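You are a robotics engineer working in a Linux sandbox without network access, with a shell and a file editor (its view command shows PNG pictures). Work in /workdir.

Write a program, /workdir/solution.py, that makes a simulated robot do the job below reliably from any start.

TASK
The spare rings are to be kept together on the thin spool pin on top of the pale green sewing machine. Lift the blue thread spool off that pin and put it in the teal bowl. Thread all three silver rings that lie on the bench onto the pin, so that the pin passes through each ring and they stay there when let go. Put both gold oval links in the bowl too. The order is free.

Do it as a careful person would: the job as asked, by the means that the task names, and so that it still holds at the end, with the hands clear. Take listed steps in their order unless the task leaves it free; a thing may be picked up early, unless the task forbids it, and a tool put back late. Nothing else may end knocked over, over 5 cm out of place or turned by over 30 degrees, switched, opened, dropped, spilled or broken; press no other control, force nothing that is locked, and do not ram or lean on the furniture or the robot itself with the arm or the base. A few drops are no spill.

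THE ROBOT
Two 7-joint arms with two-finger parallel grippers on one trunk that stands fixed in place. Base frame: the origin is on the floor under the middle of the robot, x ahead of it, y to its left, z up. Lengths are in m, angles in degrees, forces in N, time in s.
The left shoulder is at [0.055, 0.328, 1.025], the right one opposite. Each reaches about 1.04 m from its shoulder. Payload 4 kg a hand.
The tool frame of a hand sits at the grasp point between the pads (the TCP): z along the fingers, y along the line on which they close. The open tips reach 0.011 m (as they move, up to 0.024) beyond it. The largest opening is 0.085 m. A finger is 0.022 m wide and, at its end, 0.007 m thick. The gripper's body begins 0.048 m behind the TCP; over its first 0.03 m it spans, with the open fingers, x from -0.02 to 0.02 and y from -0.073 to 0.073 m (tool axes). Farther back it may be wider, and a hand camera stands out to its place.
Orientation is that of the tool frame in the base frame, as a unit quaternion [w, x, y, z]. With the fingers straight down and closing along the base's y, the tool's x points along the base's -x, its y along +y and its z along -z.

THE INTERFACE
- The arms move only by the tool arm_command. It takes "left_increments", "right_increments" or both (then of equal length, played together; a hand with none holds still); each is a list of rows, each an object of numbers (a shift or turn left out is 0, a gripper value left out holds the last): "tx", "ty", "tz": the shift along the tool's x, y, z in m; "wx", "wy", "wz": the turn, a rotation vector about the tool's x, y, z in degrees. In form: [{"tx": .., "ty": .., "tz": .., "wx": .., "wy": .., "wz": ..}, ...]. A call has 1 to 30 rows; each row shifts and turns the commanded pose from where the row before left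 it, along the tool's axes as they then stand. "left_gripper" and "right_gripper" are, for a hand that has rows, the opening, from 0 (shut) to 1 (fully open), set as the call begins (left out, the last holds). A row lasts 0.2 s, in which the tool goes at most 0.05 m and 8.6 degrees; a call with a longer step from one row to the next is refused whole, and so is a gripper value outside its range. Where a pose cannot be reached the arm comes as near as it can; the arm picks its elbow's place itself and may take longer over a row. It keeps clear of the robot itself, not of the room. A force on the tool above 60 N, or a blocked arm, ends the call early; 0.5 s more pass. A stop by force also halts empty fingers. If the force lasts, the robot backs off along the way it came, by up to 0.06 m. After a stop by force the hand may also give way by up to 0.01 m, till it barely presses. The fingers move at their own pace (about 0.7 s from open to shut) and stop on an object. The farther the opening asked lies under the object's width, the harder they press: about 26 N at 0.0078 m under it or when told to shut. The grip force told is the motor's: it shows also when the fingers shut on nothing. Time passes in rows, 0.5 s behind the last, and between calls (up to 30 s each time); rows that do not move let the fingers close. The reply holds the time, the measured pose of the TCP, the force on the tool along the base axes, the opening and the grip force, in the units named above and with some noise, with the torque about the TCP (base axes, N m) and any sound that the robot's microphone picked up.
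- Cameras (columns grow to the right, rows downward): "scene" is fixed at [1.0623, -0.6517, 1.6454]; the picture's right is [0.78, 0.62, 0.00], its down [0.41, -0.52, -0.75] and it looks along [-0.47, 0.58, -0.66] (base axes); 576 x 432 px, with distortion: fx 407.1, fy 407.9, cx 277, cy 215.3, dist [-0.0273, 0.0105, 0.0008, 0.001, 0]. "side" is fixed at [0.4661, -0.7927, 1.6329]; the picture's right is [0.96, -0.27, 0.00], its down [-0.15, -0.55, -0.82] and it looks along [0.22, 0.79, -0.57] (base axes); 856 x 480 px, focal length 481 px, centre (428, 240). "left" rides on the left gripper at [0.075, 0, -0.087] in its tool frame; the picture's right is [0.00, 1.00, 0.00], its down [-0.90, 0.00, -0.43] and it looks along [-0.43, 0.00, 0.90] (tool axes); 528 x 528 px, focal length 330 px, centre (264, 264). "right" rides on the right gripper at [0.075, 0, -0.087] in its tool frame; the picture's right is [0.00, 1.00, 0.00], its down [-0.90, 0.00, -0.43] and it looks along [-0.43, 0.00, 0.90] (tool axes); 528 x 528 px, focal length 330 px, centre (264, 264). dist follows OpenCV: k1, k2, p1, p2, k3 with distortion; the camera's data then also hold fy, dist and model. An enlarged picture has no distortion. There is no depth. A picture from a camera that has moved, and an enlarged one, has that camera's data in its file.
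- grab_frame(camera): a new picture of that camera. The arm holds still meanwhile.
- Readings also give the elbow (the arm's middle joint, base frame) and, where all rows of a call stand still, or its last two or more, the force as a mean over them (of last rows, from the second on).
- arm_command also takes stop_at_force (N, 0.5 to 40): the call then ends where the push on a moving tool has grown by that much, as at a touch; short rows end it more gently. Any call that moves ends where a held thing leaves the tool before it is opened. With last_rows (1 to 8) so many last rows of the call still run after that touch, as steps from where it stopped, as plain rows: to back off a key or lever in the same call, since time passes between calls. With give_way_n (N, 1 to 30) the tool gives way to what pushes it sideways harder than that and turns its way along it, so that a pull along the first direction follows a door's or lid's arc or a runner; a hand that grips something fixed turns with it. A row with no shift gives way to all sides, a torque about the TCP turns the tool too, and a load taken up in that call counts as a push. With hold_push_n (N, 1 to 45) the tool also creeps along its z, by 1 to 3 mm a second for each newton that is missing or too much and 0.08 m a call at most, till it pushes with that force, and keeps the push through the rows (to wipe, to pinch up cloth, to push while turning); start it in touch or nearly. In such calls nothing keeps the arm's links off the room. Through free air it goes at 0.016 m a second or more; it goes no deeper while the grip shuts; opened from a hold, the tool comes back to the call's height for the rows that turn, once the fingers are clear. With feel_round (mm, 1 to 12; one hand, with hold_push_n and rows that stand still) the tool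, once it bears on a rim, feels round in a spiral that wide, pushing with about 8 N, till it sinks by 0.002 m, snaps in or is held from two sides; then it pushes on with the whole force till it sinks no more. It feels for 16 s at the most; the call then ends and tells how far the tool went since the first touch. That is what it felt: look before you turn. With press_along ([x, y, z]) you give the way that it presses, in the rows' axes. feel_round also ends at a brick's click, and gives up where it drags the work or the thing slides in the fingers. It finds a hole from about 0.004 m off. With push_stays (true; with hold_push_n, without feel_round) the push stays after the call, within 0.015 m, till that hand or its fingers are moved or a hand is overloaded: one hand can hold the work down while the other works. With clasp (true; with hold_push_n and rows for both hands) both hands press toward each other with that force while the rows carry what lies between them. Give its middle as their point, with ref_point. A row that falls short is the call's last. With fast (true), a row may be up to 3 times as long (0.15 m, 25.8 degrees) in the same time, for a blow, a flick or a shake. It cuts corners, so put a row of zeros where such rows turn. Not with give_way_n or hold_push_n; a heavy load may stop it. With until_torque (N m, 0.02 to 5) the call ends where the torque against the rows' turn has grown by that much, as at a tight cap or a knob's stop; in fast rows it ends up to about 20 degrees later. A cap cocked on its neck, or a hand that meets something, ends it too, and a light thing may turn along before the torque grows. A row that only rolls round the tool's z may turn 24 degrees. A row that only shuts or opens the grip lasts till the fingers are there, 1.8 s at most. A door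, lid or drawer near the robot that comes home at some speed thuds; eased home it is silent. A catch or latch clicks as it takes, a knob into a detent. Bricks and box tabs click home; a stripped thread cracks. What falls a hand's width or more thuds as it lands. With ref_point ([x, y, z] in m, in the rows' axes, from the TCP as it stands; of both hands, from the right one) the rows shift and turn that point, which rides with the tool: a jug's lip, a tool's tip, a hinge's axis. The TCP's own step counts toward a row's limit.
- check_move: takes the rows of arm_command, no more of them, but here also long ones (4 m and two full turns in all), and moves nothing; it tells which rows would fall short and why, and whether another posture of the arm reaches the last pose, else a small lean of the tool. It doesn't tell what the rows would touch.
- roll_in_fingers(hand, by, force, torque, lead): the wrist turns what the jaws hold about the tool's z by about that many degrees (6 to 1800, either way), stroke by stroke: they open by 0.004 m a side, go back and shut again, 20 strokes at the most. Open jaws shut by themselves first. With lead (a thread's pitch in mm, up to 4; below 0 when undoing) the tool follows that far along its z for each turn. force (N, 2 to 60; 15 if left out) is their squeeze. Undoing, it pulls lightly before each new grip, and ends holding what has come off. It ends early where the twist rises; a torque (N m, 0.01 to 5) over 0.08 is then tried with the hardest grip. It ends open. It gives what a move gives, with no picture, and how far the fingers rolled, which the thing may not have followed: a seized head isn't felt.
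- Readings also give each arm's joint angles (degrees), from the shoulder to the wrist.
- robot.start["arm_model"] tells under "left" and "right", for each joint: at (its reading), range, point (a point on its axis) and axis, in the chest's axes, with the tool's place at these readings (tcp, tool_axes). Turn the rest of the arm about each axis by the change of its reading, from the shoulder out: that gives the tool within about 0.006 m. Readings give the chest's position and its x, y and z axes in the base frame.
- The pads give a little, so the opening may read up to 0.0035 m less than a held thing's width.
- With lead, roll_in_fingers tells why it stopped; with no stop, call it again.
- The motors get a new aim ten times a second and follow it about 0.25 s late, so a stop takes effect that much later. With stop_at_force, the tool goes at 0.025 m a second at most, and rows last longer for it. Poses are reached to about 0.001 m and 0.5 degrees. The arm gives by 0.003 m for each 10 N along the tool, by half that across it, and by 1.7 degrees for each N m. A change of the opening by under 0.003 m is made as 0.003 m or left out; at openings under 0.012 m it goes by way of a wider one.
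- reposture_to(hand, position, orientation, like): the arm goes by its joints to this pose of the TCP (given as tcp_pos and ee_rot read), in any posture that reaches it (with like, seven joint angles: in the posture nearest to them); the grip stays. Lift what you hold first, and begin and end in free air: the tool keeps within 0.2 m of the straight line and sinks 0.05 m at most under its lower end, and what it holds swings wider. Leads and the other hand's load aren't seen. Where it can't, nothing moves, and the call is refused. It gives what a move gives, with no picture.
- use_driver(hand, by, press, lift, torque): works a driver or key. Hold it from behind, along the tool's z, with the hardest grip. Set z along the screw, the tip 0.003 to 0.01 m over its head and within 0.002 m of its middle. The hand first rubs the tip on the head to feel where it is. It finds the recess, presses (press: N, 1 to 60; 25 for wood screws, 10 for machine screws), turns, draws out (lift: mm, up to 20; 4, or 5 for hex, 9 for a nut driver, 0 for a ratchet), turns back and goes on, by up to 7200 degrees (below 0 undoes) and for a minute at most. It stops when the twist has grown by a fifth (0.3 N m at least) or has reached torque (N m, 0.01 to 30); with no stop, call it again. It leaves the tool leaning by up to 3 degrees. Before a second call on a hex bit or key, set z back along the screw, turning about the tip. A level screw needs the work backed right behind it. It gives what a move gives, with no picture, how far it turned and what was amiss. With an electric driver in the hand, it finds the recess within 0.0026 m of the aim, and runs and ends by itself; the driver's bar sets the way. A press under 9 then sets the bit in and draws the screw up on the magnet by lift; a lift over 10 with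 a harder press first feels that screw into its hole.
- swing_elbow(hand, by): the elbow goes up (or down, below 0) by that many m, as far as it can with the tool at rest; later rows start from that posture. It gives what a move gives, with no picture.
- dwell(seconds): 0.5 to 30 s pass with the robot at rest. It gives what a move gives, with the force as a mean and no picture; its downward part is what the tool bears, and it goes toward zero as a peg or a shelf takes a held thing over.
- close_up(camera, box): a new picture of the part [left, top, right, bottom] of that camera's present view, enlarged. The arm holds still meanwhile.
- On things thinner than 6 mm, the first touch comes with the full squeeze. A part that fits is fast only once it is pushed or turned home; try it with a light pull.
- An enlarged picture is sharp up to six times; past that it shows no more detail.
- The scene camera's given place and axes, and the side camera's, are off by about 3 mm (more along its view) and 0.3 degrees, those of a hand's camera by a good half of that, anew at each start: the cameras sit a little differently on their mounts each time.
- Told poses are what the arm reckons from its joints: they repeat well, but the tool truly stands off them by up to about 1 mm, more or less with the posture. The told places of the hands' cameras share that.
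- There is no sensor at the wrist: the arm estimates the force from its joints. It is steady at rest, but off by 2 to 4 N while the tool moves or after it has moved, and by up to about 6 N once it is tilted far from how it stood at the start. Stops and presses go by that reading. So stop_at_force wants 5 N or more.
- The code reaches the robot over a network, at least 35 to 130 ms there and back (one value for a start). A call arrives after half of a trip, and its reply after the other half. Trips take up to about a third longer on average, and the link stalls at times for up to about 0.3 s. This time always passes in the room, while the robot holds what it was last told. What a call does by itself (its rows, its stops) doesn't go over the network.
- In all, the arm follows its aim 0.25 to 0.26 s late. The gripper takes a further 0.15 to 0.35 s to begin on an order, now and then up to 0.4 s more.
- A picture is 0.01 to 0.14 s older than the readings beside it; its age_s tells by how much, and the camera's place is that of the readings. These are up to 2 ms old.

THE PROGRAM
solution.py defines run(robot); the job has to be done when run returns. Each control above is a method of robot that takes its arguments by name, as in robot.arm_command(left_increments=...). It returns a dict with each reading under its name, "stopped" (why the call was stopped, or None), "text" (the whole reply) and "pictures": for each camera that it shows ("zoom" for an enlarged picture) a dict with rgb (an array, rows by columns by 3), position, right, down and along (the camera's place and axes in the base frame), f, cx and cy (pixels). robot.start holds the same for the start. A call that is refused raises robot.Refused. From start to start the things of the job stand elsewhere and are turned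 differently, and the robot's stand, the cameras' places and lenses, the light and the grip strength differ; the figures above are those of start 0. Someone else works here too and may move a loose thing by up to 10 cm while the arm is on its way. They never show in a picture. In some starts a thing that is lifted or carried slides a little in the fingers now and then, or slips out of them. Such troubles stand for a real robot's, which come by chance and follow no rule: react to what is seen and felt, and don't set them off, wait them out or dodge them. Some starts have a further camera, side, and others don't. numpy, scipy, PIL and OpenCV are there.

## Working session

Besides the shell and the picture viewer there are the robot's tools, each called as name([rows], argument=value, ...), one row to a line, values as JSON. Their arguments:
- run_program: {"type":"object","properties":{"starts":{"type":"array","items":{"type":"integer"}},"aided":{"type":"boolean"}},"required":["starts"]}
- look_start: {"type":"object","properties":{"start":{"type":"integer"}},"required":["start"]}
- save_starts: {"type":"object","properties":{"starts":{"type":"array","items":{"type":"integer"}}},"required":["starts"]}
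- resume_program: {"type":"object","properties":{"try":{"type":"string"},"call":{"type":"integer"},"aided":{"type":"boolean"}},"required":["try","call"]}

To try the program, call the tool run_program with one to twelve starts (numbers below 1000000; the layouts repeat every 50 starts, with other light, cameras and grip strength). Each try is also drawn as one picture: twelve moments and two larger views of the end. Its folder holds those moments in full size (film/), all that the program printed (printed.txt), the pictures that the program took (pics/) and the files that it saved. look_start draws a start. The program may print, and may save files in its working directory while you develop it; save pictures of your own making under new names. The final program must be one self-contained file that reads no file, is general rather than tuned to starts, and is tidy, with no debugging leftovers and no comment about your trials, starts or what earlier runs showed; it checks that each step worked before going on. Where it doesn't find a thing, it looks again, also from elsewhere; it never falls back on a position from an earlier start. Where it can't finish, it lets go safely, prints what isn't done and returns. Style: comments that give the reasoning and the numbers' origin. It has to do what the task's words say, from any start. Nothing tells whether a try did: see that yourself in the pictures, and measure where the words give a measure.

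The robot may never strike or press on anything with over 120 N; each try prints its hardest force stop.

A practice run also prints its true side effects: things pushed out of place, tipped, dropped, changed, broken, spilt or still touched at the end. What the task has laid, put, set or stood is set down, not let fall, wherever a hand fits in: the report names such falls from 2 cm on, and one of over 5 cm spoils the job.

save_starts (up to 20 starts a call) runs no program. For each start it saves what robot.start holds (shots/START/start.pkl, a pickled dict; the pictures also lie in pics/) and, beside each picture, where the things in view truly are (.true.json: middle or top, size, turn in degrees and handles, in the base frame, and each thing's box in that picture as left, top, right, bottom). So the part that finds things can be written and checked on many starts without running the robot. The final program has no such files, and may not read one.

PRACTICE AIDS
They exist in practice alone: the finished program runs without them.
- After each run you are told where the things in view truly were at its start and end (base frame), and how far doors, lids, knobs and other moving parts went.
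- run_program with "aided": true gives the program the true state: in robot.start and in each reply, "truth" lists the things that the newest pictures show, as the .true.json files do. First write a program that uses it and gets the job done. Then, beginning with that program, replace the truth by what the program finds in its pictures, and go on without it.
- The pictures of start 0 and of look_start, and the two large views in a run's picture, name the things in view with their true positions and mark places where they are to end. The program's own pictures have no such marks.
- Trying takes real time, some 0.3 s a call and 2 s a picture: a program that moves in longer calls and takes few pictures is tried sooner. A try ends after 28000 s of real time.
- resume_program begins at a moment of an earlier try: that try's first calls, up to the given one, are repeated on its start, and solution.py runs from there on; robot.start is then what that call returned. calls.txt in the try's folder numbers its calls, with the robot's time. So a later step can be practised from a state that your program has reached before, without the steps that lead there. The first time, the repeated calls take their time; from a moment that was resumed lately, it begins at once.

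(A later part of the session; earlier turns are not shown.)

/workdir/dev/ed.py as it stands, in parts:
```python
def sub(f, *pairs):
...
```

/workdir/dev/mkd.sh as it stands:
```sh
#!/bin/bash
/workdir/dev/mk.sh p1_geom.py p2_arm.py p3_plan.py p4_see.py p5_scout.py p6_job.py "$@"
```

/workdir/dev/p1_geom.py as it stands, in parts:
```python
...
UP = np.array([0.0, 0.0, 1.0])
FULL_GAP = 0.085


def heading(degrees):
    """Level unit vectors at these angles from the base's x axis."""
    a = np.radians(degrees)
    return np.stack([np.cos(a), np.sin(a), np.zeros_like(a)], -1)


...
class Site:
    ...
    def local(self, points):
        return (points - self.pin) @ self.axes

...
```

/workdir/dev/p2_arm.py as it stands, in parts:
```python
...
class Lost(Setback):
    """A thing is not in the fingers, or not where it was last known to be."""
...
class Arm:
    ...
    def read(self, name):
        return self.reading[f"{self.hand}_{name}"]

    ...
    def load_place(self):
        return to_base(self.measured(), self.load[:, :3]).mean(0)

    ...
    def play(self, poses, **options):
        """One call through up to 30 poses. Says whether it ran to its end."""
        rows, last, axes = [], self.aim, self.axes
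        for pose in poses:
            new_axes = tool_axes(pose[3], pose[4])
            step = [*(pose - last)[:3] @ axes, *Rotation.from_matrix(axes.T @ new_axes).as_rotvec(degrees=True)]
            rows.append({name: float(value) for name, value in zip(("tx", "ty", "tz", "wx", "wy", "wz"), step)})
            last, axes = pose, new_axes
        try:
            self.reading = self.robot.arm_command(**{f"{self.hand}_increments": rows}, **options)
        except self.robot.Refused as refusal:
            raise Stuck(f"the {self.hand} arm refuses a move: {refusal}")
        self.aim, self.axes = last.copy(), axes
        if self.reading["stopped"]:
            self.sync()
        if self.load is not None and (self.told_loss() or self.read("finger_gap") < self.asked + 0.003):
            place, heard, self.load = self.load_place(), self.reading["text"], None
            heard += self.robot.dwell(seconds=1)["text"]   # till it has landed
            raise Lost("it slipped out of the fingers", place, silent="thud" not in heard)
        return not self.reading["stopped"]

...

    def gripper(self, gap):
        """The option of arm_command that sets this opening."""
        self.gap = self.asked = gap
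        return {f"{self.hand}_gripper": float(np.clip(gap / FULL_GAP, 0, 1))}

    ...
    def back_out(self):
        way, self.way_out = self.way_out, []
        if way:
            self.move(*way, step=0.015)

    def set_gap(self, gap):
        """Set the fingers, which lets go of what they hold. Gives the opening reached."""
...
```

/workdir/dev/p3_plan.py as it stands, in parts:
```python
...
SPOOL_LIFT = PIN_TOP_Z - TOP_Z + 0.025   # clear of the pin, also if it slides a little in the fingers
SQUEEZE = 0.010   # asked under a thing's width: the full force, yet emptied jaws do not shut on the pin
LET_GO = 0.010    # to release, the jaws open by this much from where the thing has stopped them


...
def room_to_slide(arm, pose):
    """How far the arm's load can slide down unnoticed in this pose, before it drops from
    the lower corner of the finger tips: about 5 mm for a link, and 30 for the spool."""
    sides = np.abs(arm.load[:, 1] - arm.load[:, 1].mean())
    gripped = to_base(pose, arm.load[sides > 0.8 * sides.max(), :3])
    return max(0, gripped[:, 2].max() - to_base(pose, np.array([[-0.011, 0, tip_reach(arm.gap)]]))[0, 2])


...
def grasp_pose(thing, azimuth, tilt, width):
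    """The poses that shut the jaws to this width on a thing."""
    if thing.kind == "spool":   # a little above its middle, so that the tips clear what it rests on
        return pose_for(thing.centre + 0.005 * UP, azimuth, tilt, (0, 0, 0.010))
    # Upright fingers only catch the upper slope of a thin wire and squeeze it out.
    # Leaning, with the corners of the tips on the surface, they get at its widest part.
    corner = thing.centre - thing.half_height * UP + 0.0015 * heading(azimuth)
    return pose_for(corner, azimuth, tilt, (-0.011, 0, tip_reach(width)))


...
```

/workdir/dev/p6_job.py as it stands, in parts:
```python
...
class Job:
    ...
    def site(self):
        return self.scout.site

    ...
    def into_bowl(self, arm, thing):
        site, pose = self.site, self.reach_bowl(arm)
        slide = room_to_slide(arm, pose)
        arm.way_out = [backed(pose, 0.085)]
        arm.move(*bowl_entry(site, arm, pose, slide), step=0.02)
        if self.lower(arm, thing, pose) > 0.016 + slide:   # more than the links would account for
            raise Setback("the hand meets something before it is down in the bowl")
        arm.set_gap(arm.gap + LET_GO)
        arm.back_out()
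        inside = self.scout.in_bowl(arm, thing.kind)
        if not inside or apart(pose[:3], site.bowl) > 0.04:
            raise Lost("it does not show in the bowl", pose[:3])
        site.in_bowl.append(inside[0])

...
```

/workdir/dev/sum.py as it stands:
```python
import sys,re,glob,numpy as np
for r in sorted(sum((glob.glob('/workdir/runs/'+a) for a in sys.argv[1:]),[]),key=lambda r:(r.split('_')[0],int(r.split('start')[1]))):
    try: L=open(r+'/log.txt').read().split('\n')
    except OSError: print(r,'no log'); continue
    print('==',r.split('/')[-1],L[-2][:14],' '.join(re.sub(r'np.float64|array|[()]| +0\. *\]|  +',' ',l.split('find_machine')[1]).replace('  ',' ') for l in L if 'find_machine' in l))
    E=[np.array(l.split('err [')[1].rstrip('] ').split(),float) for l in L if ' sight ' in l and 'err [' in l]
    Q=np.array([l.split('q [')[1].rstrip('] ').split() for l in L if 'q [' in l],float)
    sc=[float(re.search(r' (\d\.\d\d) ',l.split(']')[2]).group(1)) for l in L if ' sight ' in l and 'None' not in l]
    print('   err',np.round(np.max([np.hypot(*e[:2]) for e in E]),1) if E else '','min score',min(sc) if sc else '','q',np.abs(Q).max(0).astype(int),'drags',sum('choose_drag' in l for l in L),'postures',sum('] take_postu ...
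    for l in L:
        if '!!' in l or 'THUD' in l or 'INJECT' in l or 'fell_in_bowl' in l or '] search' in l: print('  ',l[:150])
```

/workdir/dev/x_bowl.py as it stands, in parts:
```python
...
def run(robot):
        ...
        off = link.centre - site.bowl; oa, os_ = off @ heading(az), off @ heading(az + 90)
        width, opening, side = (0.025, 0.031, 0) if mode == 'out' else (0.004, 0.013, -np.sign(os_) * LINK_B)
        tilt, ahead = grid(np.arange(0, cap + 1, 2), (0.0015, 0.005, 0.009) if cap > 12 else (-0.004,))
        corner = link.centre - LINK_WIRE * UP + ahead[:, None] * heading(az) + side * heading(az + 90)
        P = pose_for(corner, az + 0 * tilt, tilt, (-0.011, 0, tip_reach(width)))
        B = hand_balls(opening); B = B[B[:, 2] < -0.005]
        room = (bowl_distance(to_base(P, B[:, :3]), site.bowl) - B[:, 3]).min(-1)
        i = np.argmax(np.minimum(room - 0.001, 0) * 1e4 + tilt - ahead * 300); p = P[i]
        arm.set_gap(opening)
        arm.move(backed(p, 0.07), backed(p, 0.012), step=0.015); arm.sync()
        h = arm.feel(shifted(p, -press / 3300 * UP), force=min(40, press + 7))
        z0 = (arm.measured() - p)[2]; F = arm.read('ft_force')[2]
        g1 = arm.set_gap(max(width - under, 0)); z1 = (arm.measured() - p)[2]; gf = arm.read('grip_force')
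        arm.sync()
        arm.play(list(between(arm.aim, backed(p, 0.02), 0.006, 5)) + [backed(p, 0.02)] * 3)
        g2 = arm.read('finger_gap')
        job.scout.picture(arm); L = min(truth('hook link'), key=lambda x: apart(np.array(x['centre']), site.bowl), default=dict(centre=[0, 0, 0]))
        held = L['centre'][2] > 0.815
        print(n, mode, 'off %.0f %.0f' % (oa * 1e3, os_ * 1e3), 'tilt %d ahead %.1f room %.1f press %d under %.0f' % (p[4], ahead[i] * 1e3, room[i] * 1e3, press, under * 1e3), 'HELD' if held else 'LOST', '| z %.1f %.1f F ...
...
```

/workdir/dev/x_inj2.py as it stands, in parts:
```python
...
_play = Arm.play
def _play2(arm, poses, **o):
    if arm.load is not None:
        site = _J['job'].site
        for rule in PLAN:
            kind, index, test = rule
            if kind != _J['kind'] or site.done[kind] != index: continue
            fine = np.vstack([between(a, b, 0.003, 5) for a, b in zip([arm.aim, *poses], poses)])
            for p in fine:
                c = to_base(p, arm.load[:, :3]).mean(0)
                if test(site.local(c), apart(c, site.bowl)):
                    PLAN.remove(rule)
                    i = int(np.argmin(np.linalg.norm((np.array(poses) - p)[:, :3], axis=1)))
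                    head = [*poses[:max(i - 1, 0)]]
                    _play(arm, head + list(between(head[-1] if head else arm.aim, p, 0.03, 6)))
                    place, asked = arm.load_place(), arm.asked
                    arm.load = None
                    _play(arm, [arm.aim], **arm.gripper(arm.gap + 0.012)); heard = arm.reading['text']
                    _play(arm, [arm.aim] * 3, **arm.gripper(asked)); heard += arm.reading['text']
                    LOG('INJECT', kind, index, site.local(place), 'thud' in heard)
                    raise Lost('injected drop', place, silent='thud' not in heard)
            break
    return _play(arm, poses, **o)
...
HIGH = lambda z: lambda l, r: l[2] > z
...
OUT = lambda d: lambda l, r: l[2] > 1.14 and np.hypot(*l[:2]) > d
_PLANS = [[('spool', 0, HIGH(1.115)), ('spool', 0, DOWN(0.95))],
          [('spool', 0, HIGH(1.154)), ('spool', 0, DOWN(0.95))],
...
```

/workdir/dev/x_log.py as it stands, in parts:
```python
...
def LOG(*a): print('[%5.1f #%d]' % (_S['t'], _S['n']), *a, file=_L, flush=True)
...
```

```bash
cd /workdir/dev; python3 - <<'E'
from ed import sub
sub('p1_geom.py',
    ("FULL_GAP = 0.085\n", """FULL_GAP = 0.085
SQUEEZE = 0.010   # asked under a thing's width: the full force, yet emptied jaws do not shut on the pin
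LET_GO = 0.010    # to release, the jaws open by this much from where the thing has stopped them
"""))
sub('p3_plan.py',
    ("""SQUEEZE = 0.010   # asked under a thing's width: the full force, yet emptied jaws do not shut on the pin
LET_GO = 0.010    # to release, the jaws open by this much from where the thing has stopped them
""", ""),
    ("""    # Leaning, with the corners of the tips on the surface, they get at its widest part.
    corner = thing.centre - thing.half_height * UP + 0.0015 * heading(azimuth)
""", """    # Leaning, with the corners of the tips on the surface, they get at its widest part.
    # The pads rise backwards from these corners, which therefore go 1 mm past its middle.
    corner = thing.centre - thing.half_height * UP + 0.001 * heading(azimuth)
"""))
sub('p2_arm.py',
    (("        if self.load is not None and (self.told_loss() or", "    def gripper(self, gap):"),
'''        if self.load is not None and (self.told_loss() or not self.jaws_held_apart()):
            self.give_up_load()
        return not self.reading["stopped"]

    def told_loss(self):
        return "left the tool" in (self.reading["stopped"] or "")

    def jaws_held_apart(self):
        return self.read("finger_gap") >= self.asked + 0.003

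    def give_up_load(self):
        """Wait till what has slipped out has landed, see that the hand is empty, and report the loss."""
        place, heard, self.load = self.load_place(), self.reading["text"], None
        self.reading = self.robot.dwell(seconds=1)
        heard += self.reading["text"]
        if self.jaws_held_apart():   # it fell only a little, and they have shut on it again where it rests
            self.set_gap(self.gap + LET_GO)
        raise Lost("it slipped out of the fingers", place, silent="thud" not in heard)

'''))
sub('p6_job.py',
    ("""        slide = room_to_slide(arm, pose)
""", """        slide, opening = room_to_slide(arm, pose), arm.gap + LET_GO
"""),
    ("""        arm.set_gap(arm.gap + LET_GO)
        arm.back_out()
        inside""", """        arm.set_gap(opening)
        arm.back_out()
        inside"""))
s=open('x_inj2.py').read()
a=s.index("                    place, asked = arm.load_place(), arm.asked"); b=s.index("            break\n")
s=s[:a]+'''                    place, asked, gap, load = arm.load_place(), arm.asked, arm.gap, arm.load
                    arm.load = None
                    _play(arm, [arm.aim], **arm.gripper(arm.gap + 0.012)); heard = arm.reading['text']
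                    _play(arm, [arm.aim] * 3, **arm.gripper(asked))
                    LOG('INJECT', kind, index, site.local(place), 'thud' in heard, arm.read('finger_gap'))
                    arm.load, arm.gap = load, gap
                    arm.reading = dict(arm.reading, text=heard + arm.reading['text'])
                    arm.give_up_load()
'''+s[b:]
a=s.index("_PLANS = "); b=s.index("_fs = ")
s=s[:a]+'''_PLANS = [[('spool', 0, HIGH(1.097)), ('spool', 0, HIGH(1.112)), ('link', 0, HIGH(0.803)), ('ring', 1, HIGH(0.804))],
          [('spool', 0, HIGH(1.105)), ('spool', 0, HIGH(1.125)), ('link', 1, HIGH(0.803)), ('ring', 0, lambda l, r: 1.07 < l[2] < 1.085 and np.hypot(*l[:2]) < 0.01)]] * 2
'''+s[b:]
open('x_inj3.py','w').write(s)
E
./mkd.sh; cp ../solution.py final_v4.py; diff final_v3.py final_v4.py; awk 'length>120' final_v4.py; ./mkd.sh x_log.py x_inj3.py
```

```text
48a49,50
> SQUEEZE = 0.010   # asked under a thing's width: the full force, yet emptied jaws do not shut on the pin
> LET_GO = 0.010    # to release, the jaws open by this much from where the thing has stopped them
446,449c448,449
<         if self.load is not None and (self.told_loss() or self.read("finger_gap") < self.asked + 0.003):
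<             place, heard, self.load = self.load_place(), self.reading["text"], None
<             heard += self.robot.dwell(seconds=1)["text"]   # till it has landed
<             raise Lost("it slipped out of the fingers", place, silent="thud" not in heard)
---
>         if self.load is not None and (self.told_loss() or not self.jaws_held_apart()):
>             self.give_up_load()
454a455,466
>     def jaws_held_apart(self):
>         return self.read("finger_gap") >= self.asked + 0.003
> 
>     def give_up_load(self):
>         """Wait till what has slipped out has landed, see that the hand is empty, and report the loss."""
>         place, heard, self.load = self.load_place(), self.reading["text"], None
>         self.reading = self.robot.dwell(seconds=1)
>         heard += self.reading["text"]
>         if self.jaws_held_apart():   # it fell only a little, and they have shut on it again where it rests
>             self.set_gap(self.gap + LET_GO)
>         raise Lost("it slipped out of the fingers", place, silent="thud" not in heard)
> 
579,580d590
< SQUEEZE = 0.010   # asked under a thing's width: the full force, yet emptied jaws do not shut on the pin
< LET_GO = 0.010    # to release, the jaws open by this much from where the thing has stopped them
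701c711,712
<     corner = thing.centre - thing.half_height * UP + 0.0015 * heading(azimuth)
---
>     # The pads rise backwards from these corners, which therefore go 1 mm past its middle.
>     corner = thing.centre - thing.half_height * UP + 0.001 * heading(azimuth)
1480c1491
<         slide = room_to_slide(arm, pose)
---
>         slide, opening = room_to_slide(arm, pose), arm.gap + LET_GO
1485c1496
<         arm.set_gap(arm.gap + LET_GO)
---
>         arm.set_gap(opening)
```

run_program(starts=[9,33,683,23,40,12], aided=true)

```text
start 9: the program ran to its end; ended at 525 s after 208 calls; force stops 0; side effects: none; picture: runs/051_start9/film.png
truly, at the start (base frame, m): thread spool middle [0.885, -0.05, 1.092], turned -90.0 degrees; bowl middle [0.606, 0.256, 0.831], turned -54.0 degrees; harness ring middle [0.741, -0.05, 0.803], turned 13.0 degrees; spool pin top [0.885, -0.05, 1.07], turned -90.0 degrees; harness ring middle [0.815, -0.208, 0.803], turned 7.0 degrees; harness ring middle [0.552, 0.037, 0.803], turned -137.0 degrees; hook link middle [0.586, 0.136, 0.802], turned 179.0 degrees; hook link middle [0.535, -0.102, 0.802], turned -116.0 degrees
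truly, at the end (base frame, m): thread spool middle [0.611, 0.254, 0.828], turned -8.0 degrees; bowl middle [0.606, 0.256, 0.831], turned -54.0 degrees; harness ring middle [0.886, -0.052, 1.073], turned 7.0 degrees; spool pin top [0.885, -0.05, 1.07], turned -90.0 degrees; harness ring middle [0.88, -0.04, 1.079], turned -169.0 degrees; harness ring middle [0.886, -0.054, 1.083], turned -60.0 degrees; hook link middle [0.606, 0.252, 0.806], turned -98.0 degrees; hook link middle [0.609, 0.262, 0.81], turned -104.0 degrees
truly, parts that move: sewing machine start button slides from 0 (shut) to 3 (open) mm: -0 at the start, -0 to -0 on the way, -0 at the end; ribbon drawer slides from 0 (shut) to 340 (open) mm: 0 at the start, 0 to 0 on the way, 0 at the end; presser foot lifter slides from 0 (shut) to 30 (open) mm: 0.3 at the start, 0.3 to 0.3 on the way, 0.3 at the end; sewing machine hand wheel turns from 0 (shut) to 360 (open) degrees: -0 at the start, -0.1 to -0 on the way, -0.1 at the end; bells drawer slides from 0 (shut) to 120 (open) mm: 0 at the start, 0 to 0 on the way, 0 at the end; snaps drawer slides from 0 (shut) to 120 (open) mm: 0 at the start, 0 to 0 on the way, 0 at the end
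link: it slipped out of the fingers
link: it slipped out of the fingers
spool: it slipped out of the fingers
spool: it slipped out of the fingers
ring: it slipped out of the fingers
ring: it slipped out of the fingers
ring: it slipped out of the fingers
ring: it slipped out of the fingers just over its place
Done: spool and links in the bowl, rings on the pin.

start 33: the program ran to its end; ended at 459 s after 182 calls; force stops 0; side effects: none; picture: runs/051_start33/film.png
truly, at the start (base frame, m): thread spool middle [0.885, -0.05, 1.092], turned -90.0 degrees; bowl middle [0.604, 0.304, 0.831], turned -90.0 degrees; harness ring middle [0.837, -0.241, 0.803], turned -146.0 degrees; spool pin top [0.885, -0.05, 1.07], turned -90.0 degrees; harness ring middle [0.739, -0.04, 0.803], turned -8.0 degrees; harness ring middle [0.547, 0.013, 0.803], turned -9.0 degrees; hook link middle [0.634, -0.103, 0.802], turned -21.0 degrees; hook link middle [0.56, 0.139, 0.802], turned 41.0 degrees
truly, at the end (base frame, m): thread spool middle [0.604, 0.307, 0.828], turned -1.0 degrees; bowl middle [0.604, 0.304, 0.831], turned -90.0 degrees; harness ring middle [0.881, -0.052, 1.079], turned -135.0 degrees; spool pin top [0.885, -0.05, 1.07], turned -90.0 degrees; harness ring middle [0.88, -0.051, 1.073], turned -14.0 degrees; harness ring middle [0.884, -0.051, 1.085], turned -54.0 degrees; hook link middle [0.607, 0.301, 0.811], turned 89.0 degrees; hook link middle [0.604, 0.3, 0.806], turned 72.0 degrees
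truly, parts that move: sewing machine start button slides from 0 (shut) to 3 (open) mm: -0 at the start, -0 to -0 on the way, -0 at the end; ribbon drawer slides from 0 (shut) to 340 (open) mm: 0 at the start, 0 to 0 on the way, 0 at the end; presser foot lifter slides from 0 (shut) to 30 (open) mm: 0.3 at the start, 0.3 to 0.3 on the way, 0.3 at the end; sewing machine hand wheel turns from 0 (shut) to 360 (open) degrees: -0 at the start, -0.1 to -0 on the way, -0.1 at the end
link: it slipped out of the fingers
spool: it slipped out of the fingers
spool: it slipped out of the fingers
ring: it slipped out of the fingers
Done: spool and links in the bowl, rings on the pin.

start 683: the program ran to its end; ended at 517 s after 198 calls; force stops 0; side effects: none; picture: runs/051_start683/film.png
truly, at the start (base frame, m): thread spool middle [0.885, -0.05, 1.092], turned -90.0 degrees; bowl middle [0.604, 0.304, 0.831], turned -90.0 degrees; harness ring middle [0.837, -0.241, 0.803], turned -146.0 degrees; spool pin top [0.885, -0.05, 1.07], turned -90.0 degrees; harness ring middle [0.739, -0.04, 0.803], turned -8.0 degrees; harness ring middle [0.547, 0.013, 0.803], turned -9.0 degrees; hook link middle [0.634, -0.103, 0.802], turned -21.0 degrees; hook link middle [0.56, 0.139, 0.802], turned 41.0 degrees
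truly, at the end (base frame, m): thread spool middle [0.604, 0.307, 0.828], turned -3.0 degrees; bowl middle [0.604, 0.304, 0.831], turned -90.0 degrees; harness ring middle [0.881, -0.056, 1.079], turned -141.0 degrees; spool pin top [0.885, -0.05, 1.07], turned -90.0 degrees; harness ring middle [0.886, -0.055, 1.085], turned 37.0 degrees; harness ring middle [0.88, -0.055, 1.073], turned 0.0 degrees; hook link middle [0.603, 0.3, 0.806], turned 87.0 degrees; hook link middle [0.6, 0.305, 0.811], turned 88.0 degrees
truly, parts that move: sewing machine start button slides from 0 (shut) to 3 (open) mm: -0 at the start, -0 to -0 on the way, -0 at the end; ribbon drawer slides from 0 (shut) to 340 (open) mm: 0 at the start, 0 to 0 on the way, 0 at the end; presser foot lifter slides from 0 (shut) to 30 (open) mm: 0.3 at the start, 0.3 to 0.3 on the way, 0.3 at the end; sewing machine hand wheel turns from 0 (shut) to 360 (open) degrees: -0 at the start, -0.1 to -0 on the way, -0.1 at the end; bells drawer slides from 0 (shut) to 120 (open) mm: 0 at the start, 0 to 0 on the way, 0 at the end; snaps drawer slides from 0 (shut) to 120 (open) mm: 0 at the start, 0 to 0 on the way, 0 at the end
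link: it slipped out of the fingers
link: it slipped out of the fingers
spool: it slipped out of the fingers
spool: it slipped out of the fingers
ring: the jaws shut to 36 mm and do not have it
ring: it slipped out of the fingers just over its place
Done: spool and links in the bowl, rings on the pin.

start 23: the program ran to its end; ended at 451 s after 187 calls; force stops 0; side effects: none; picture: runs/051_start23/film.png
truly, at the start (base frame, m): thread spool middle [0.696, 0.555, 1.092], turned -45.0 degrees; bowl middle [0.358, 0.581, 0.831], turned -134.0 degrees; harness ring middle [0.518, 0.545, 0.803], turned 60.0 degrees; spool pin top [0.696, 0.555, 1.07], turned -45.0 degrees; harness ring middle [0.757, 0.378, 0.803], turned -16.0 degrees; harness ring middle [0.641, 0.209, 0.803], turned -28.0 degrees; hook link middle [0.644, 0.438, 0.802], turned 148.0 degrees; hook link middle [0.47, 0.327, 0.802], turned 148.0 degrees; sewing machine start button middle [0.67, 0.493, 0.9], slid to -0.0 (shut 0.0, open 0.003); sewing machine middle [0.626, 0.626, 0.955], turned -45.0 degrees; sewing machine hand wheel middle [0.774, 0.478, 1.02], turned to -0.0 degrees (shut 0.0, open 360.0)
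truly, at the end (base frame, m): thread spool middle [0.364, 0.567, 0.835], turned -4.0 degrees; bowl middle [0.358, 0.581, 0.831], turned -134.0 degrees; harness ring middle [0.694, 0.553, 1.073], turned 13.0 degrees; spool pin top [0.696, 0.555, 1.07], turned -45.0 degrees; harness ring middle [0.696, 0.554, 1.085], turned -63.0 degrees; harness ring middle [0.696, 0.554, 1.079], turned -7.0 degrees; hook link middle [0.357, 0.581, 0.806], turned -80.0 degrees; hook link middle [0.361, 0.576, 0.811], turned -82.0 degrees; presser foot lifter middle [0.516, 0.745, 0.922], slid to 0.0003 (shut 0.0, open 0.03); sewing machine middle [0.626, 0.626, 0.955], turned -45.0 degrees; sewing machine start button middle [0.67, 0.493, 0.9], slid to -0.0 (shut 0.0, open 0.003); sewing machine hand wheel middle [0.774, 0.478, 1.02], turned to -0.0 degrees (shut 0.0, open 360.0)
truly, parts that move: sewing machine start button slides from 0 (shut) to 3 (open) mm: -0 at the start, -0 to -0 on the way, -0 at the end; sewing machine hand wheel turns from 0 (shut) to 360 (open) degrees: -0 at the start, -0 to -0 on the way, -0 at the end; presser foot lifter slides from 0 (shut) to 30 (open) mm: 0.3 at the start, 0.3 to 0.3 on the way, 0.3 at the end; ribbon drawer slides from 0 (shut) to 340 (open) mm: 0 at the start, 0 to 0 on the way, 0 at the end; bells drawer slides from 0 (shut) to 120 (open) mm: 0 at the start, 0 to 0 on the way, 0 at the end; snaps drawer slides from 0 (shut) to 120 (open) mm: 0 at the start, 0 to 0 on the way, 0 at the end
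link: it slipped out of the fingers
link: it slipped out of the fingers just over its place
spool: it slipped out of the fingers
spool: it slipped out of the fingers
ring: it slipped out of the fingers just over its place
ring: it slipped out of the fingers
Done: spool and links in the bowl, rings on the pin.

start 40: the program ran to its end; ended at 507 s after 198 calls; force stops 0; side effects: none; picture: runs/051_start40/film.png
truly, at the start (base frame, m): thread spool middle [0.935, -0.05, 1.092], turned -90.0 degrees; bowl middle [0.737, 0.255, 0.831], turned -174.0 degrees; harness ring middle [0.62, -0.005, 0.803], turned -98.0 degrees; spool pin top [0.935, -0.05, 1.07], turned -90.0 degrees; harness ring middle [0.585, -0.112, 0.803], turned -90.0 degrees; harness ring middle [0.791, -0.086, 0.803], turned 96.0 degrees; hook link middle [0.78, 0.042, 0.802], turned 20.0 degrees; hook link middle [0.781, 0.134, 0.802], turned -139.0 degrees
truly, at the end (base frame, m): thread spool middle [0.733, 0.258, 0.828], turned 129.0 degrees; bowl middle [0.737, 0.255, 0.831], turned -174.0 degrees; harness ring middle [0.93, -0.049, 1.079], turned -100.0 degrees; spool pin top [0.935, -0.05, 1.07], turned -90.0 degrees; harness ring middle [0.929, -0.051, 1.085], turned 70.0 degrees; harness ring middle [0.928, -0.052, 1.073], turned 95.0 degrees; hook link middle [0.734, 0.253, 0.811], turned 50.0 degrees; hook link middle [0.733, 0.253, 0.806], turned -127.0 degrees
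truly, parts that move: sewing machine start button slides from 0 (shut) to 3 (open) mm: -0 at the start, -0 to -0 on the way, -0 at the end; sewing machine hand wheel turns from 0 (shut) to 360 (open) degrees: -0 at the start, -0.1 to -0 on the way, -0.1 at the end; ribbon drawer slides from 0 (shut) to 340 (open) mm: 0 at the start, 0 to 0 on the way, 0 at the end; presser foot lifter slides from 0 (shut) to 30 (open) mm: 0.3 at the start, 0.3 to 0.3 on the way, 0.3 at the end; bells drawer slides from 0 (shut) to 120 (open) mm: 0 at the start, 0 to 0 on the way, 0 at the end
link: it slipped out of the fingers
spool: it slipped out of the fingers
spool: it slipped out of the fingers
spool: it slipped out of the fingers
spool: it is not where it was seen
ring: it slipped out of the fingers
ring: it slipped out of the fingers
Done: spool and links in the bowl, rings on the pin.

start 12: the program ran to its end; ended at 537 s after 222 calls; force stops 0; side effects: none; picture: runs/051_start12/film.png
truly, at the start (base frame, m): thread spool middle [0.885, 0.0, 1.092], turned -90.0 degrees; bowl middle [0.591, 0.331, 0.831], turned -99.0 degrees; harness ring middle [0.637, -0.082, 0.803], turned 115.0 degrees; spool pin top [0.885, 0.0, 1.07], turned -90.0 degrees; harness ring middle [0.835, -0.381, 0.803], turned -11.0 degrees; harness ring middle [0.769, -0.168, 0.803], turned 170.0 degrees; hook link middle [0.539, -0.098, 0.802], turned -30.0 degrees; hook link middle [0.544, 0.162, 0.802], turned -154.0 degrees
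truly, at the end (base frame, m): thread spool middle [0.589, 0.334, 0.828], turned -2.0 degrees; bowl middle [0.591, 0.331, 0.831], turned -99.0 degrees; harness ring middle [0.885, 0.001, 1.073], turned 131.0 degrees; spool pin top [0.885, 0.0, 1.07], turned -90.0 degrees; harness ring middle [0.882, 0.002, 1.079], turned 25.0 degrees; harness ring middle [0.882, 0.001, 1.085], turned 145.0 degrees; hook link middle [0.59, 0.329, 0.811], turned 74.0 degrees; hook link middle [0.59, 0.329, 0.806], turned -105.0 degrees
truly, parts that move: sewing machine start button slides from 0 (shut) to 3 (open) mm: -0 at the start, -0 to -0 on the way, -0 at the end; ribbon drawer slides from 0 (shut) to 340 (open) mm: 0 at the start, 0 to 0 on the way, 0 at the end; presser foot lifter slides from 0 (shut) to 30 (open) mm: 0.3 at the start, 0.3 to 0.3 on the way, 0.3 at the end; sewing machine hand wheel turns from 0 (shut) to 360 (open) degrees: -0 at the start, -0.1 to -0 on the way, -0.1 at the end; bells drawer slides from 0 (shut) to 120 (open) mm: 0 at the start, 0 to 0 on the way, 0 at the end; felt drawer slides from 0 (shut) to 340 (open) mm: 0 at the start, 0 to 0 on the way, 0 at the end
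link: it slipped out of the fingers
spool: it slipped out of the fingers
spool: it slipped out of the fingers
ring: it slipped out of the fingers
ring: it slipped out of the fingers
ring: it slipped out of the fingers
ring: it slipped out of the fingers
ring: it slipped out of the fingers
Done: spool and links in the bowl, rings on the pin.
```

```bash
cd /workdir; cp dev/final_v4.py solution.py; python3 dev/sum.py '051*' | grep -v "THUD\|\] search\|take_posture" | cut -c1-130; python3 dev/grasps.py '051*'
```

```text
== 051_start9 [519.8 #206]      [ 0.8822, -0.0496, ,  -0.1 ,  0.74     [ 0.8915, -0.05 , ,  0.3 ,  0.76 
   err 2.6 min score 0.71 q [106  70  87 127 145 108 167] drags 0 postures 4
   [ 46.5 #15] INJECT plan 2
   [ 70.2 #26] INJECT link 0 [-0.3561 -0.0502  0.8043] False 0.0154
   [ 71.8 #27] !! move Lost it slipped out of the fingers [ 0.5359 -0.1022  0.807 ]
   [143.7 #56] !! move Lost it slipped out of the fingers [0.5822 0.1521 0.8997]
   [204.4 #82] INJECT spool 0 [-0.001   0.0005  1.0979] False 0.0314
   [207.3 #84] !! move Lost it slipped out of the fingers [ 0.8836 -0.0504  1.0988]
   [246.2 #97] INJECT spool 0 [ 0.0004 -0.0002  1.113 ] False 0.032
   [249.0 #99] !! move Lost it slipped out of the fingers [ 0.884  -0.0508  1.1141]
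   [357.1 #142] INJECT ring 1 [-0.3323  0.0892  0.8038] False 0.0314
   [358.7 #143] !! move Lost it slipped out of the fingers [0.5547 0.0386 0.8094]
   [385.1 #155] !! move Lost it slipped out of the fingers [ 0.872  -0.0561  1.1195]
   [425.8 #178] !! move Lost it slipped out of the fingers [ 0.7709 -0.0538  1.1197]
   [471.1 #192] !! feel Lost it slipped out of the fingers [ 0.8853 -0.0517  1.1147]
== 051_start12 [537.4 #222]      [ 0.8829, -0.0048, ,  0.1 ,  0.75     [ 0.8914, -0.0009, ,  0.3 ,  0.82 
   err 3.3 min score 0.84 q [114  64  89 128 166 107 163] drags 1 postures 3
   [ 38.5 #14] INJECT plan 0
   [ 56.8 #23] INJECT link 0 [-0.3535 -0.0949  0.8041] False 0.0151
   [ 58.4 #24] !! move Lost it slipped out of the fingers [ 0.5387 -0.098   0.8066]
   [178.9 #76] INJECT spool 0 [ 0.0006 -0.0001  1.0978] False 0.031
   [181.7 #78] !! move Lost it slipped out of the fingers [ 0.8857 -0.0002  1.0982]
   [210.9 #90] INJECT spool 0 [-0.0001  0.0007  1.1141] False 0.0313
   [213.7 #92] !! move Lost it slipped out of the fingers [0.8841 0.0009 1.1141]
   [332.0 #135] INJECT ring 1 [-0.1166 -0.1681  0.8058] False 0.0313
   [333.6 #136] !! move Lost it slipped out of the fingers [ 0.7693 -0.1675  0.8084]
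   [364.0 #149] !! move Lost it slipped out of the fingers [ 0.7388 -0.0177  1.0682]
   [413.3 #163] !! move Lost it slipped out of the fingers [0.7532 0.0098 1.0862]
   [462.9 #187] !! move Lost it slipped out of the fingers [ 0.8196 -0.0116  1.1186]
   [484.7 #198] !! move Lost it slipped out of the fingers [0.7563 0.0017 1.1165]
== 051_start23 [445.4 #186]      [0.6932, 0.56 , ,  44.8 ,  0.6     [0.6961, 0.5529, ,  43.5 ,  0.85 
   err 2.0 min score 0.86 q [112  61  99 136 141 112 152] drags 2 postures 3
   [ 39.9 #12] INJECT plan 3
   [125.4 #48] INJECT link 1 [-0.3194 -0.0085  0.8039] False 0.0151
   [127.0 #49] !! move Lost it slipped out of the fingers [0.4702 0.3267 0.8064]
   [194.2 #77] !! feel Lost it slipped out of the fingers [0.3591 0.5748 0.8169]
   [239.6 #91] INJECT spool 0 [ 0.0002 -0.0012  1.1051] False 0.0316
   [242.3 #93] !! move Lost it slipped out of the fingers [0.6966 0.554  1.1059]
   [272.3 #105] INJECT spool 0 [0.0008 0.0001 1.1251] False 0.0308
   [275.1 #107] !! move Lost it slipped out of the fingers [0.6975 0.5547 1.1252]
   [340.0 #136] INJECT ring 0 [-0.0013 -0.0005  1.0849] False 0.0313
   [341.6 #137] !! feel Lost it slipped out of the fingers [0.6966 0.5537 1.0853]
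   [401.0 #163] !! move Lost it slipped out of the fingers [0.631  0.4355 1.0223]
== 051_start33 [459.3 #182]      [ 0.8876, -0.0454, ,  -0.2 ,  0.72     [ 0.8944, -0.0488, ,  0.2 ,  0.75 
   err 2.7 min score 0.83 q [113  64  72 125 156 112 160] drags 1 postures 3
   [ 44.9 #15] INJECT plan 2
   [ 69.9 #25] INJECT link 0 [-0.2607 -0.052   0.8034] False 0.0156
   [ 71.5 #26] !! move Lost it slipped out of the fingers [ 0.635  -0.1028  0.8059]
   [204.0 #80] INJECT spool 0 [-0.0006  0.      1.0985] False 0.0312
   [206.7 #82] !! move Lost it slipped out of the fingers [ 0.8841 -0.0501  1.0992]
   [243.5 #95] INJECT spool 0 [-0.0002  0.0004  1.1121] False 0.0317
   [246.0 #97] !! move Lost it slipped out of the fingers [ 0.8837 -0.0498  1.1127]
   [371.3 #142] INJECT ring 1 [-0.3358  0.0645  0.8045] False 0.0325
   [372.9 #143] !! move Lost it slipped out of the fingers [0.5497 0.0133 0.8092]
== 051_start40 [502.3 #196]      [ 0.9377, -0.0549, ,  0.1 ,  0.75     [ 0.9381, -0.0504, ,  0.1 ,  0.73 
   err 5.2 min score 0.82 q [112  81  91 126 143 106 167] drags 0 postures 6
   [ 32.1 #10] INJECT plan 0
   [ 58.5 #21] INJECT link 0 [-0.1607  0.0927  0.8031] False 0.0158
   [ 60.1 #22] !! move Lost it slipped out of the fingers [0.7779 0.0421 0.8037]
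   [159.8 #66] INJECT spool 0 [-0.0005  0.0002  1.0984] False 0.0314
   [162.6 #68] !! move Lost it slipped out of the fingers [ 0.9303 -0.0494  1.0989]
   [205.8 #82] INJECT spool 0 [ 0.0001 -0.0003  1.1124] False 0.0314
   [208.6 #84] !! move Lost it slipped out of the fingers [ 0.9318 -0.0498  1.1126]
   [256.1 #98] !! move Lost it slipped out of the fingers [0.6735 0.1451 0.9303]
   [277.9 #103] !! correct Lost it is not where it was seen [0.7385 0.1472 0.8225]
   [358.6 #142] INJECT ring 1 [-0.3448 -0.0595  0.8053] False 0.0317
   [360.2 #143] !! move Lost it slipped out of the fingers [ 0.5852 -0.1093  0.8088]
   [420.4 #169] !! move Lost it slipped out of the fingers [ 0.7357 -0.0569  0.958 ]
== 051_start683 [510.1 #196]      [ 0.8868, -0.0506, ,  0.7 ,  0.76     [ 0.8923, -0.0489, ,  0.4 ,  0.75 
   err 3.9 min score 0.85 q [113  67 108 127 144 114 153] drags 1 postures 5
   [ 45.0 #15] INJECT plan 1
   [ 86.2 #30] !! move Lost it slipped out of the fingers [ 0.6434 -0.0378  0.8326]
   [157.9 #58] INJECT link 1 [-0.3311  0.189   0.8044] False 0.0148
   [159.6 #59] !! move Lost it slipped out of the fingers [0.5604 0.137  0.8069]
   [260.9 #98] INJECT spool 0 [-0.0011 -0.0013  1.1062] False 0.0307
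   [263.6 #100] !! move Lost it slipped out of the fingers [ 0.8833 -0.051   1.1056]
   [301.5 #113] INJECT spool 0 [0.0012 0.0002 1.1281] False 0.0216
   [303.2 #114] !! move Lost it slipped out of the fingers [ 0.8847 -0.0482  1.1279]
   [395.2 #143] !! lift Lost the jaws shut to 36 mm and do not have it [ 0.7397 -0.0368  0.803 ]
   [425.8 #157] INJECT ring 0 [-0.0009  0.0002  1.0852] False 0.0317
   [427.4 #158] !! feel Lost it slipped out of the fingers [ 0.8831 -0.0515  1.0854]
ring 31 ok: tilt,dz,Fz,ahead,side,gap mean [48.2  1.7  3.2  1.   0.8 41.2] min [43.8  0.9 -1.8 -1.  -0.8 40.3] max [52.2  2.7  7.   2.4  3.5 42.1]
  ring 051_start12 r tilt 48 dz 1.5 Fz 1.8 ahead 0.3 side 2.2 gap 41.0 lost 46cm
  ring 051_start12 l tilt 48 dz 1.8 Fz 5.7 ahead 1.3 side 0.7 gap 40.7 lost 29cm
  ring 051_start12 r tilt 48 dz 1.4 Fz 1.5 ahead 1.3 side 2.0 gap 40.3 lost 36cm
  ring 051_start12 r tilt 48 dz 1.2 Fz 0.4 ahead 0.5 side 0.9 gap 41.8 lost 36cm
  ring 051_start23 l tilt 44 dz 1.6 Fz 0.9 ahead 0.6 side 0.2 gap 40.8 lost 26cm
  ring 051_start40 r tilt 52 dz 1.9 Fz 5.4 ahead 0.5 side 1.1 gap 40.9 lost 23cm
  ring 51_start683 r tilt 48 dz 2.2 Fz 4.5 ahead 1.9 side 2.7 gap 35.9 MISS
  ring 051_start9 r tilt 48 dz 2.2 Fz 2.9 ahead 1.9 side 0.4 gap 40.6 lost 36cm
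  ring 051_start9 r tilt 48 dz 2.5 Fz 4.5 ahead 2.1 side 1.6 gap 41.3 lost 40cm
link 20 ok: tilt,dz,Fz,ahead,side,gap mean [40.   1.9  4.3  0.   0.1 24.7] min [35.9 -0.6  1.5 -1.9 -0.9 23.9] max [44.2  3.1  7.2  0.7  1.6 25. ]
  link 51_start683 l tilt 40 dz 2.8 Fz 5.5 ahead -0.1 side -0.1 gap 24.7 lost 7cm
  link 051_start9 r tilt 44 dz 2.7 Fz 5.0 ahead -0.0 side -0.4 gap 25.0 lost 28cm
```

```bash
cd /workdir; md5sum solution.py dev/final_v4.py; cat > dev/t_fine.py <<'E'
import sys,glob,json,re,pickle,os
exec(open('/workdir/dev/final_v4.py').read())
from PIL import Image
def load(f):
    j=json.load(open(f[:-4]+'.json')); j['rgb']=np.array(Image.open(f).convert('RGB')); return j
num=lambda s:np.array(re.findall(r'-?\d+\.?\d*(?:e[-+]?\d+)?',s),float)
def cases():
    out=[]
    for r in sorted(glob.glob('/workdir/runs/04[0-3]*')+glob.glob('/workdir/runs/05[01]*')):
        if not os.path.exists(r+'/log.txt'): continue
        F=[f for f in sorted(glob.glob(r+'/pics/*.png')) if not f.split('/')[-1].startswith('000') and ('left' in f or 'right' in f)]
        L=open(r+'/log.txt').read().split('\n'); k=-1
        if sum(' picture ' in l for l in L)!=len(F): print('skip',r); continue
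        for l in L:
            if ' picture ' in l: k+=1; pose=num(l.split('[')[2].split(']')[0])
            if ' sight ' in l and 'err [' in l and 'spool' not in l:
                kind=l.split('sight ')[1].split()[0]; c=num(l.split('[')[2].split(']')[0]); e=num(l.split('err [')[1])
                if abs(c[2]-0.803)<0.003 and np.hypot(*e[:2])<6: out.append((r[-12:],F[k],kind,c,e,pose))
    return out
if __name__=='__main__':
    C=cases(); print(len(C)); print(json.load(open(C[0][1][:-4]+'.json')))
    pickle.dump(C,open('/tmp/fine.pkl','wb'))
    for kind in('ring','link'):
      for near in (0,1):
        for hand in('left','right'):
            E=np.array([[c[4]@heading(c[5][3]),c[4]@heading(c[5][3]+90),*c[4][:2]] for c in C if c[2]==kind and (c[5][2]<0.86)==near and hand in c[1]])
            print(kind,'near' if near else 'far',hand,len(E),'ahead side x y mean',E.mean(0).round(2),'sd',E.std(0).round(2))
E
python3 dev/t_fine.py
```

```text
c17285204af96a9a9fa24b13aa4d8e59  solution.py
c17285204af96a9a9fa24b13aa4d8e59  dev/final_v4.py
skip /workdir/runs/040_start240
skip /workdir/runs/040_start283
skip /workdir/runs/040_start606
skip /workdir/runs/040_start607
skip /workdir/runs/040_start608
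skip /workdir/runs/040_start645
skip /workdir/runs/041_start645
skip /workdir/runs/042_start645
234
{'position': [0.5885, -0.0848, 1.0303], 'right': [-0.348, -0.9375, 0.0032], 'down': [-0.9076, 0.336, -0.2515], 'along': [0.2348, -0.0904, -0.9678], 'f': 330.4, 'cx': 264.0, 'cy': 264.0, 'age_s': 0.032}
ring far left 19 ahead side x y mean [0.56 0.47 0.8  0.41] sd [0.48 0.72 0.52 0.46]
ring far right 47 ahead side x y mean [1.1  0.71 0.72 1.06] sd [1.02 0.99 0.96 1.08]
ring near left 19 ahead side x y mean [0.32 0.53 0.44 0.58] sd [0.74 0.54 0.72 0.4 ]
ring near right 47 ahead side x y mean [1.08 0.83 0.75 1.17] sd [0.78 0.93 0.75 0.91]
link far left 40 ahead side x y mean [-0.09  0.13 -0.    0.04] sd [0.79 0.65 0.91 0.5 ]
link far right 20 ahead side x y mean [-0.02 -0.28  0.13 -0.12] sd [0.64 0.48 0.65 0.52]
link near left 35 ahead side x y mean [0.08 0.14 0.07 0.04] sd [0.55 0.56 0.63 0.47]
link near right 7 ahead side x y mean [ 0.25 -0.67  0.44 -0.17] sd [0.24 0.3  0.62 0.23]
```

```bash
cd /workdir; md5sum solution.py dev/final_v4.py; wc solution.py; ls; ls dev
```

```text
c17285204af96a9a9fa24b13aa4d8e59  solution.py
c17285204af96a9a9fa24b13aa4d8e59  dev/final_v4.py
 1577 10822 84114 solution.py
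__pycache__
dev
pics
runs
shots
solution.py
start0
tab.py
tab2.py
tab3.py
corner.py
ds.py
ed.py
final_v1.py
final_v2.py
final_v3.py
final_v4.py
grasps.py
kin.py
lib0.py
loads.py
mk.sh
mkd.sh
mont.py
old
ov.py
p1_geom.py
p2_arm.py
p3_plan.py
p4_see.py
p4_truth.py
p5_scout.py
p6_job.py
sum.py
t_bowl.py
t_bowl2.py
t_carry.py
t_cast.py
t_col.py
t_cover.py
t_entry.py
t_fine.py
t_loop.py
t_mach.py
t_mach2.py
t_mach3.py
t_mount.py
t_need.py
t_plan.py
t_route.py
t_slide.py
t_spool2.py
t_spool3.py
t_stack.py
t_tips.py
t_tips2.py
t_tips3.py
t_tips4.py
t_top.py
wrist.py
x_bowl.py
x_drop.py
x_grasp.py
x_inj.py
x_inj2.py
x_inj3.py
x_log.py
x_noside.py
x_seek.py
x_slip.py
```

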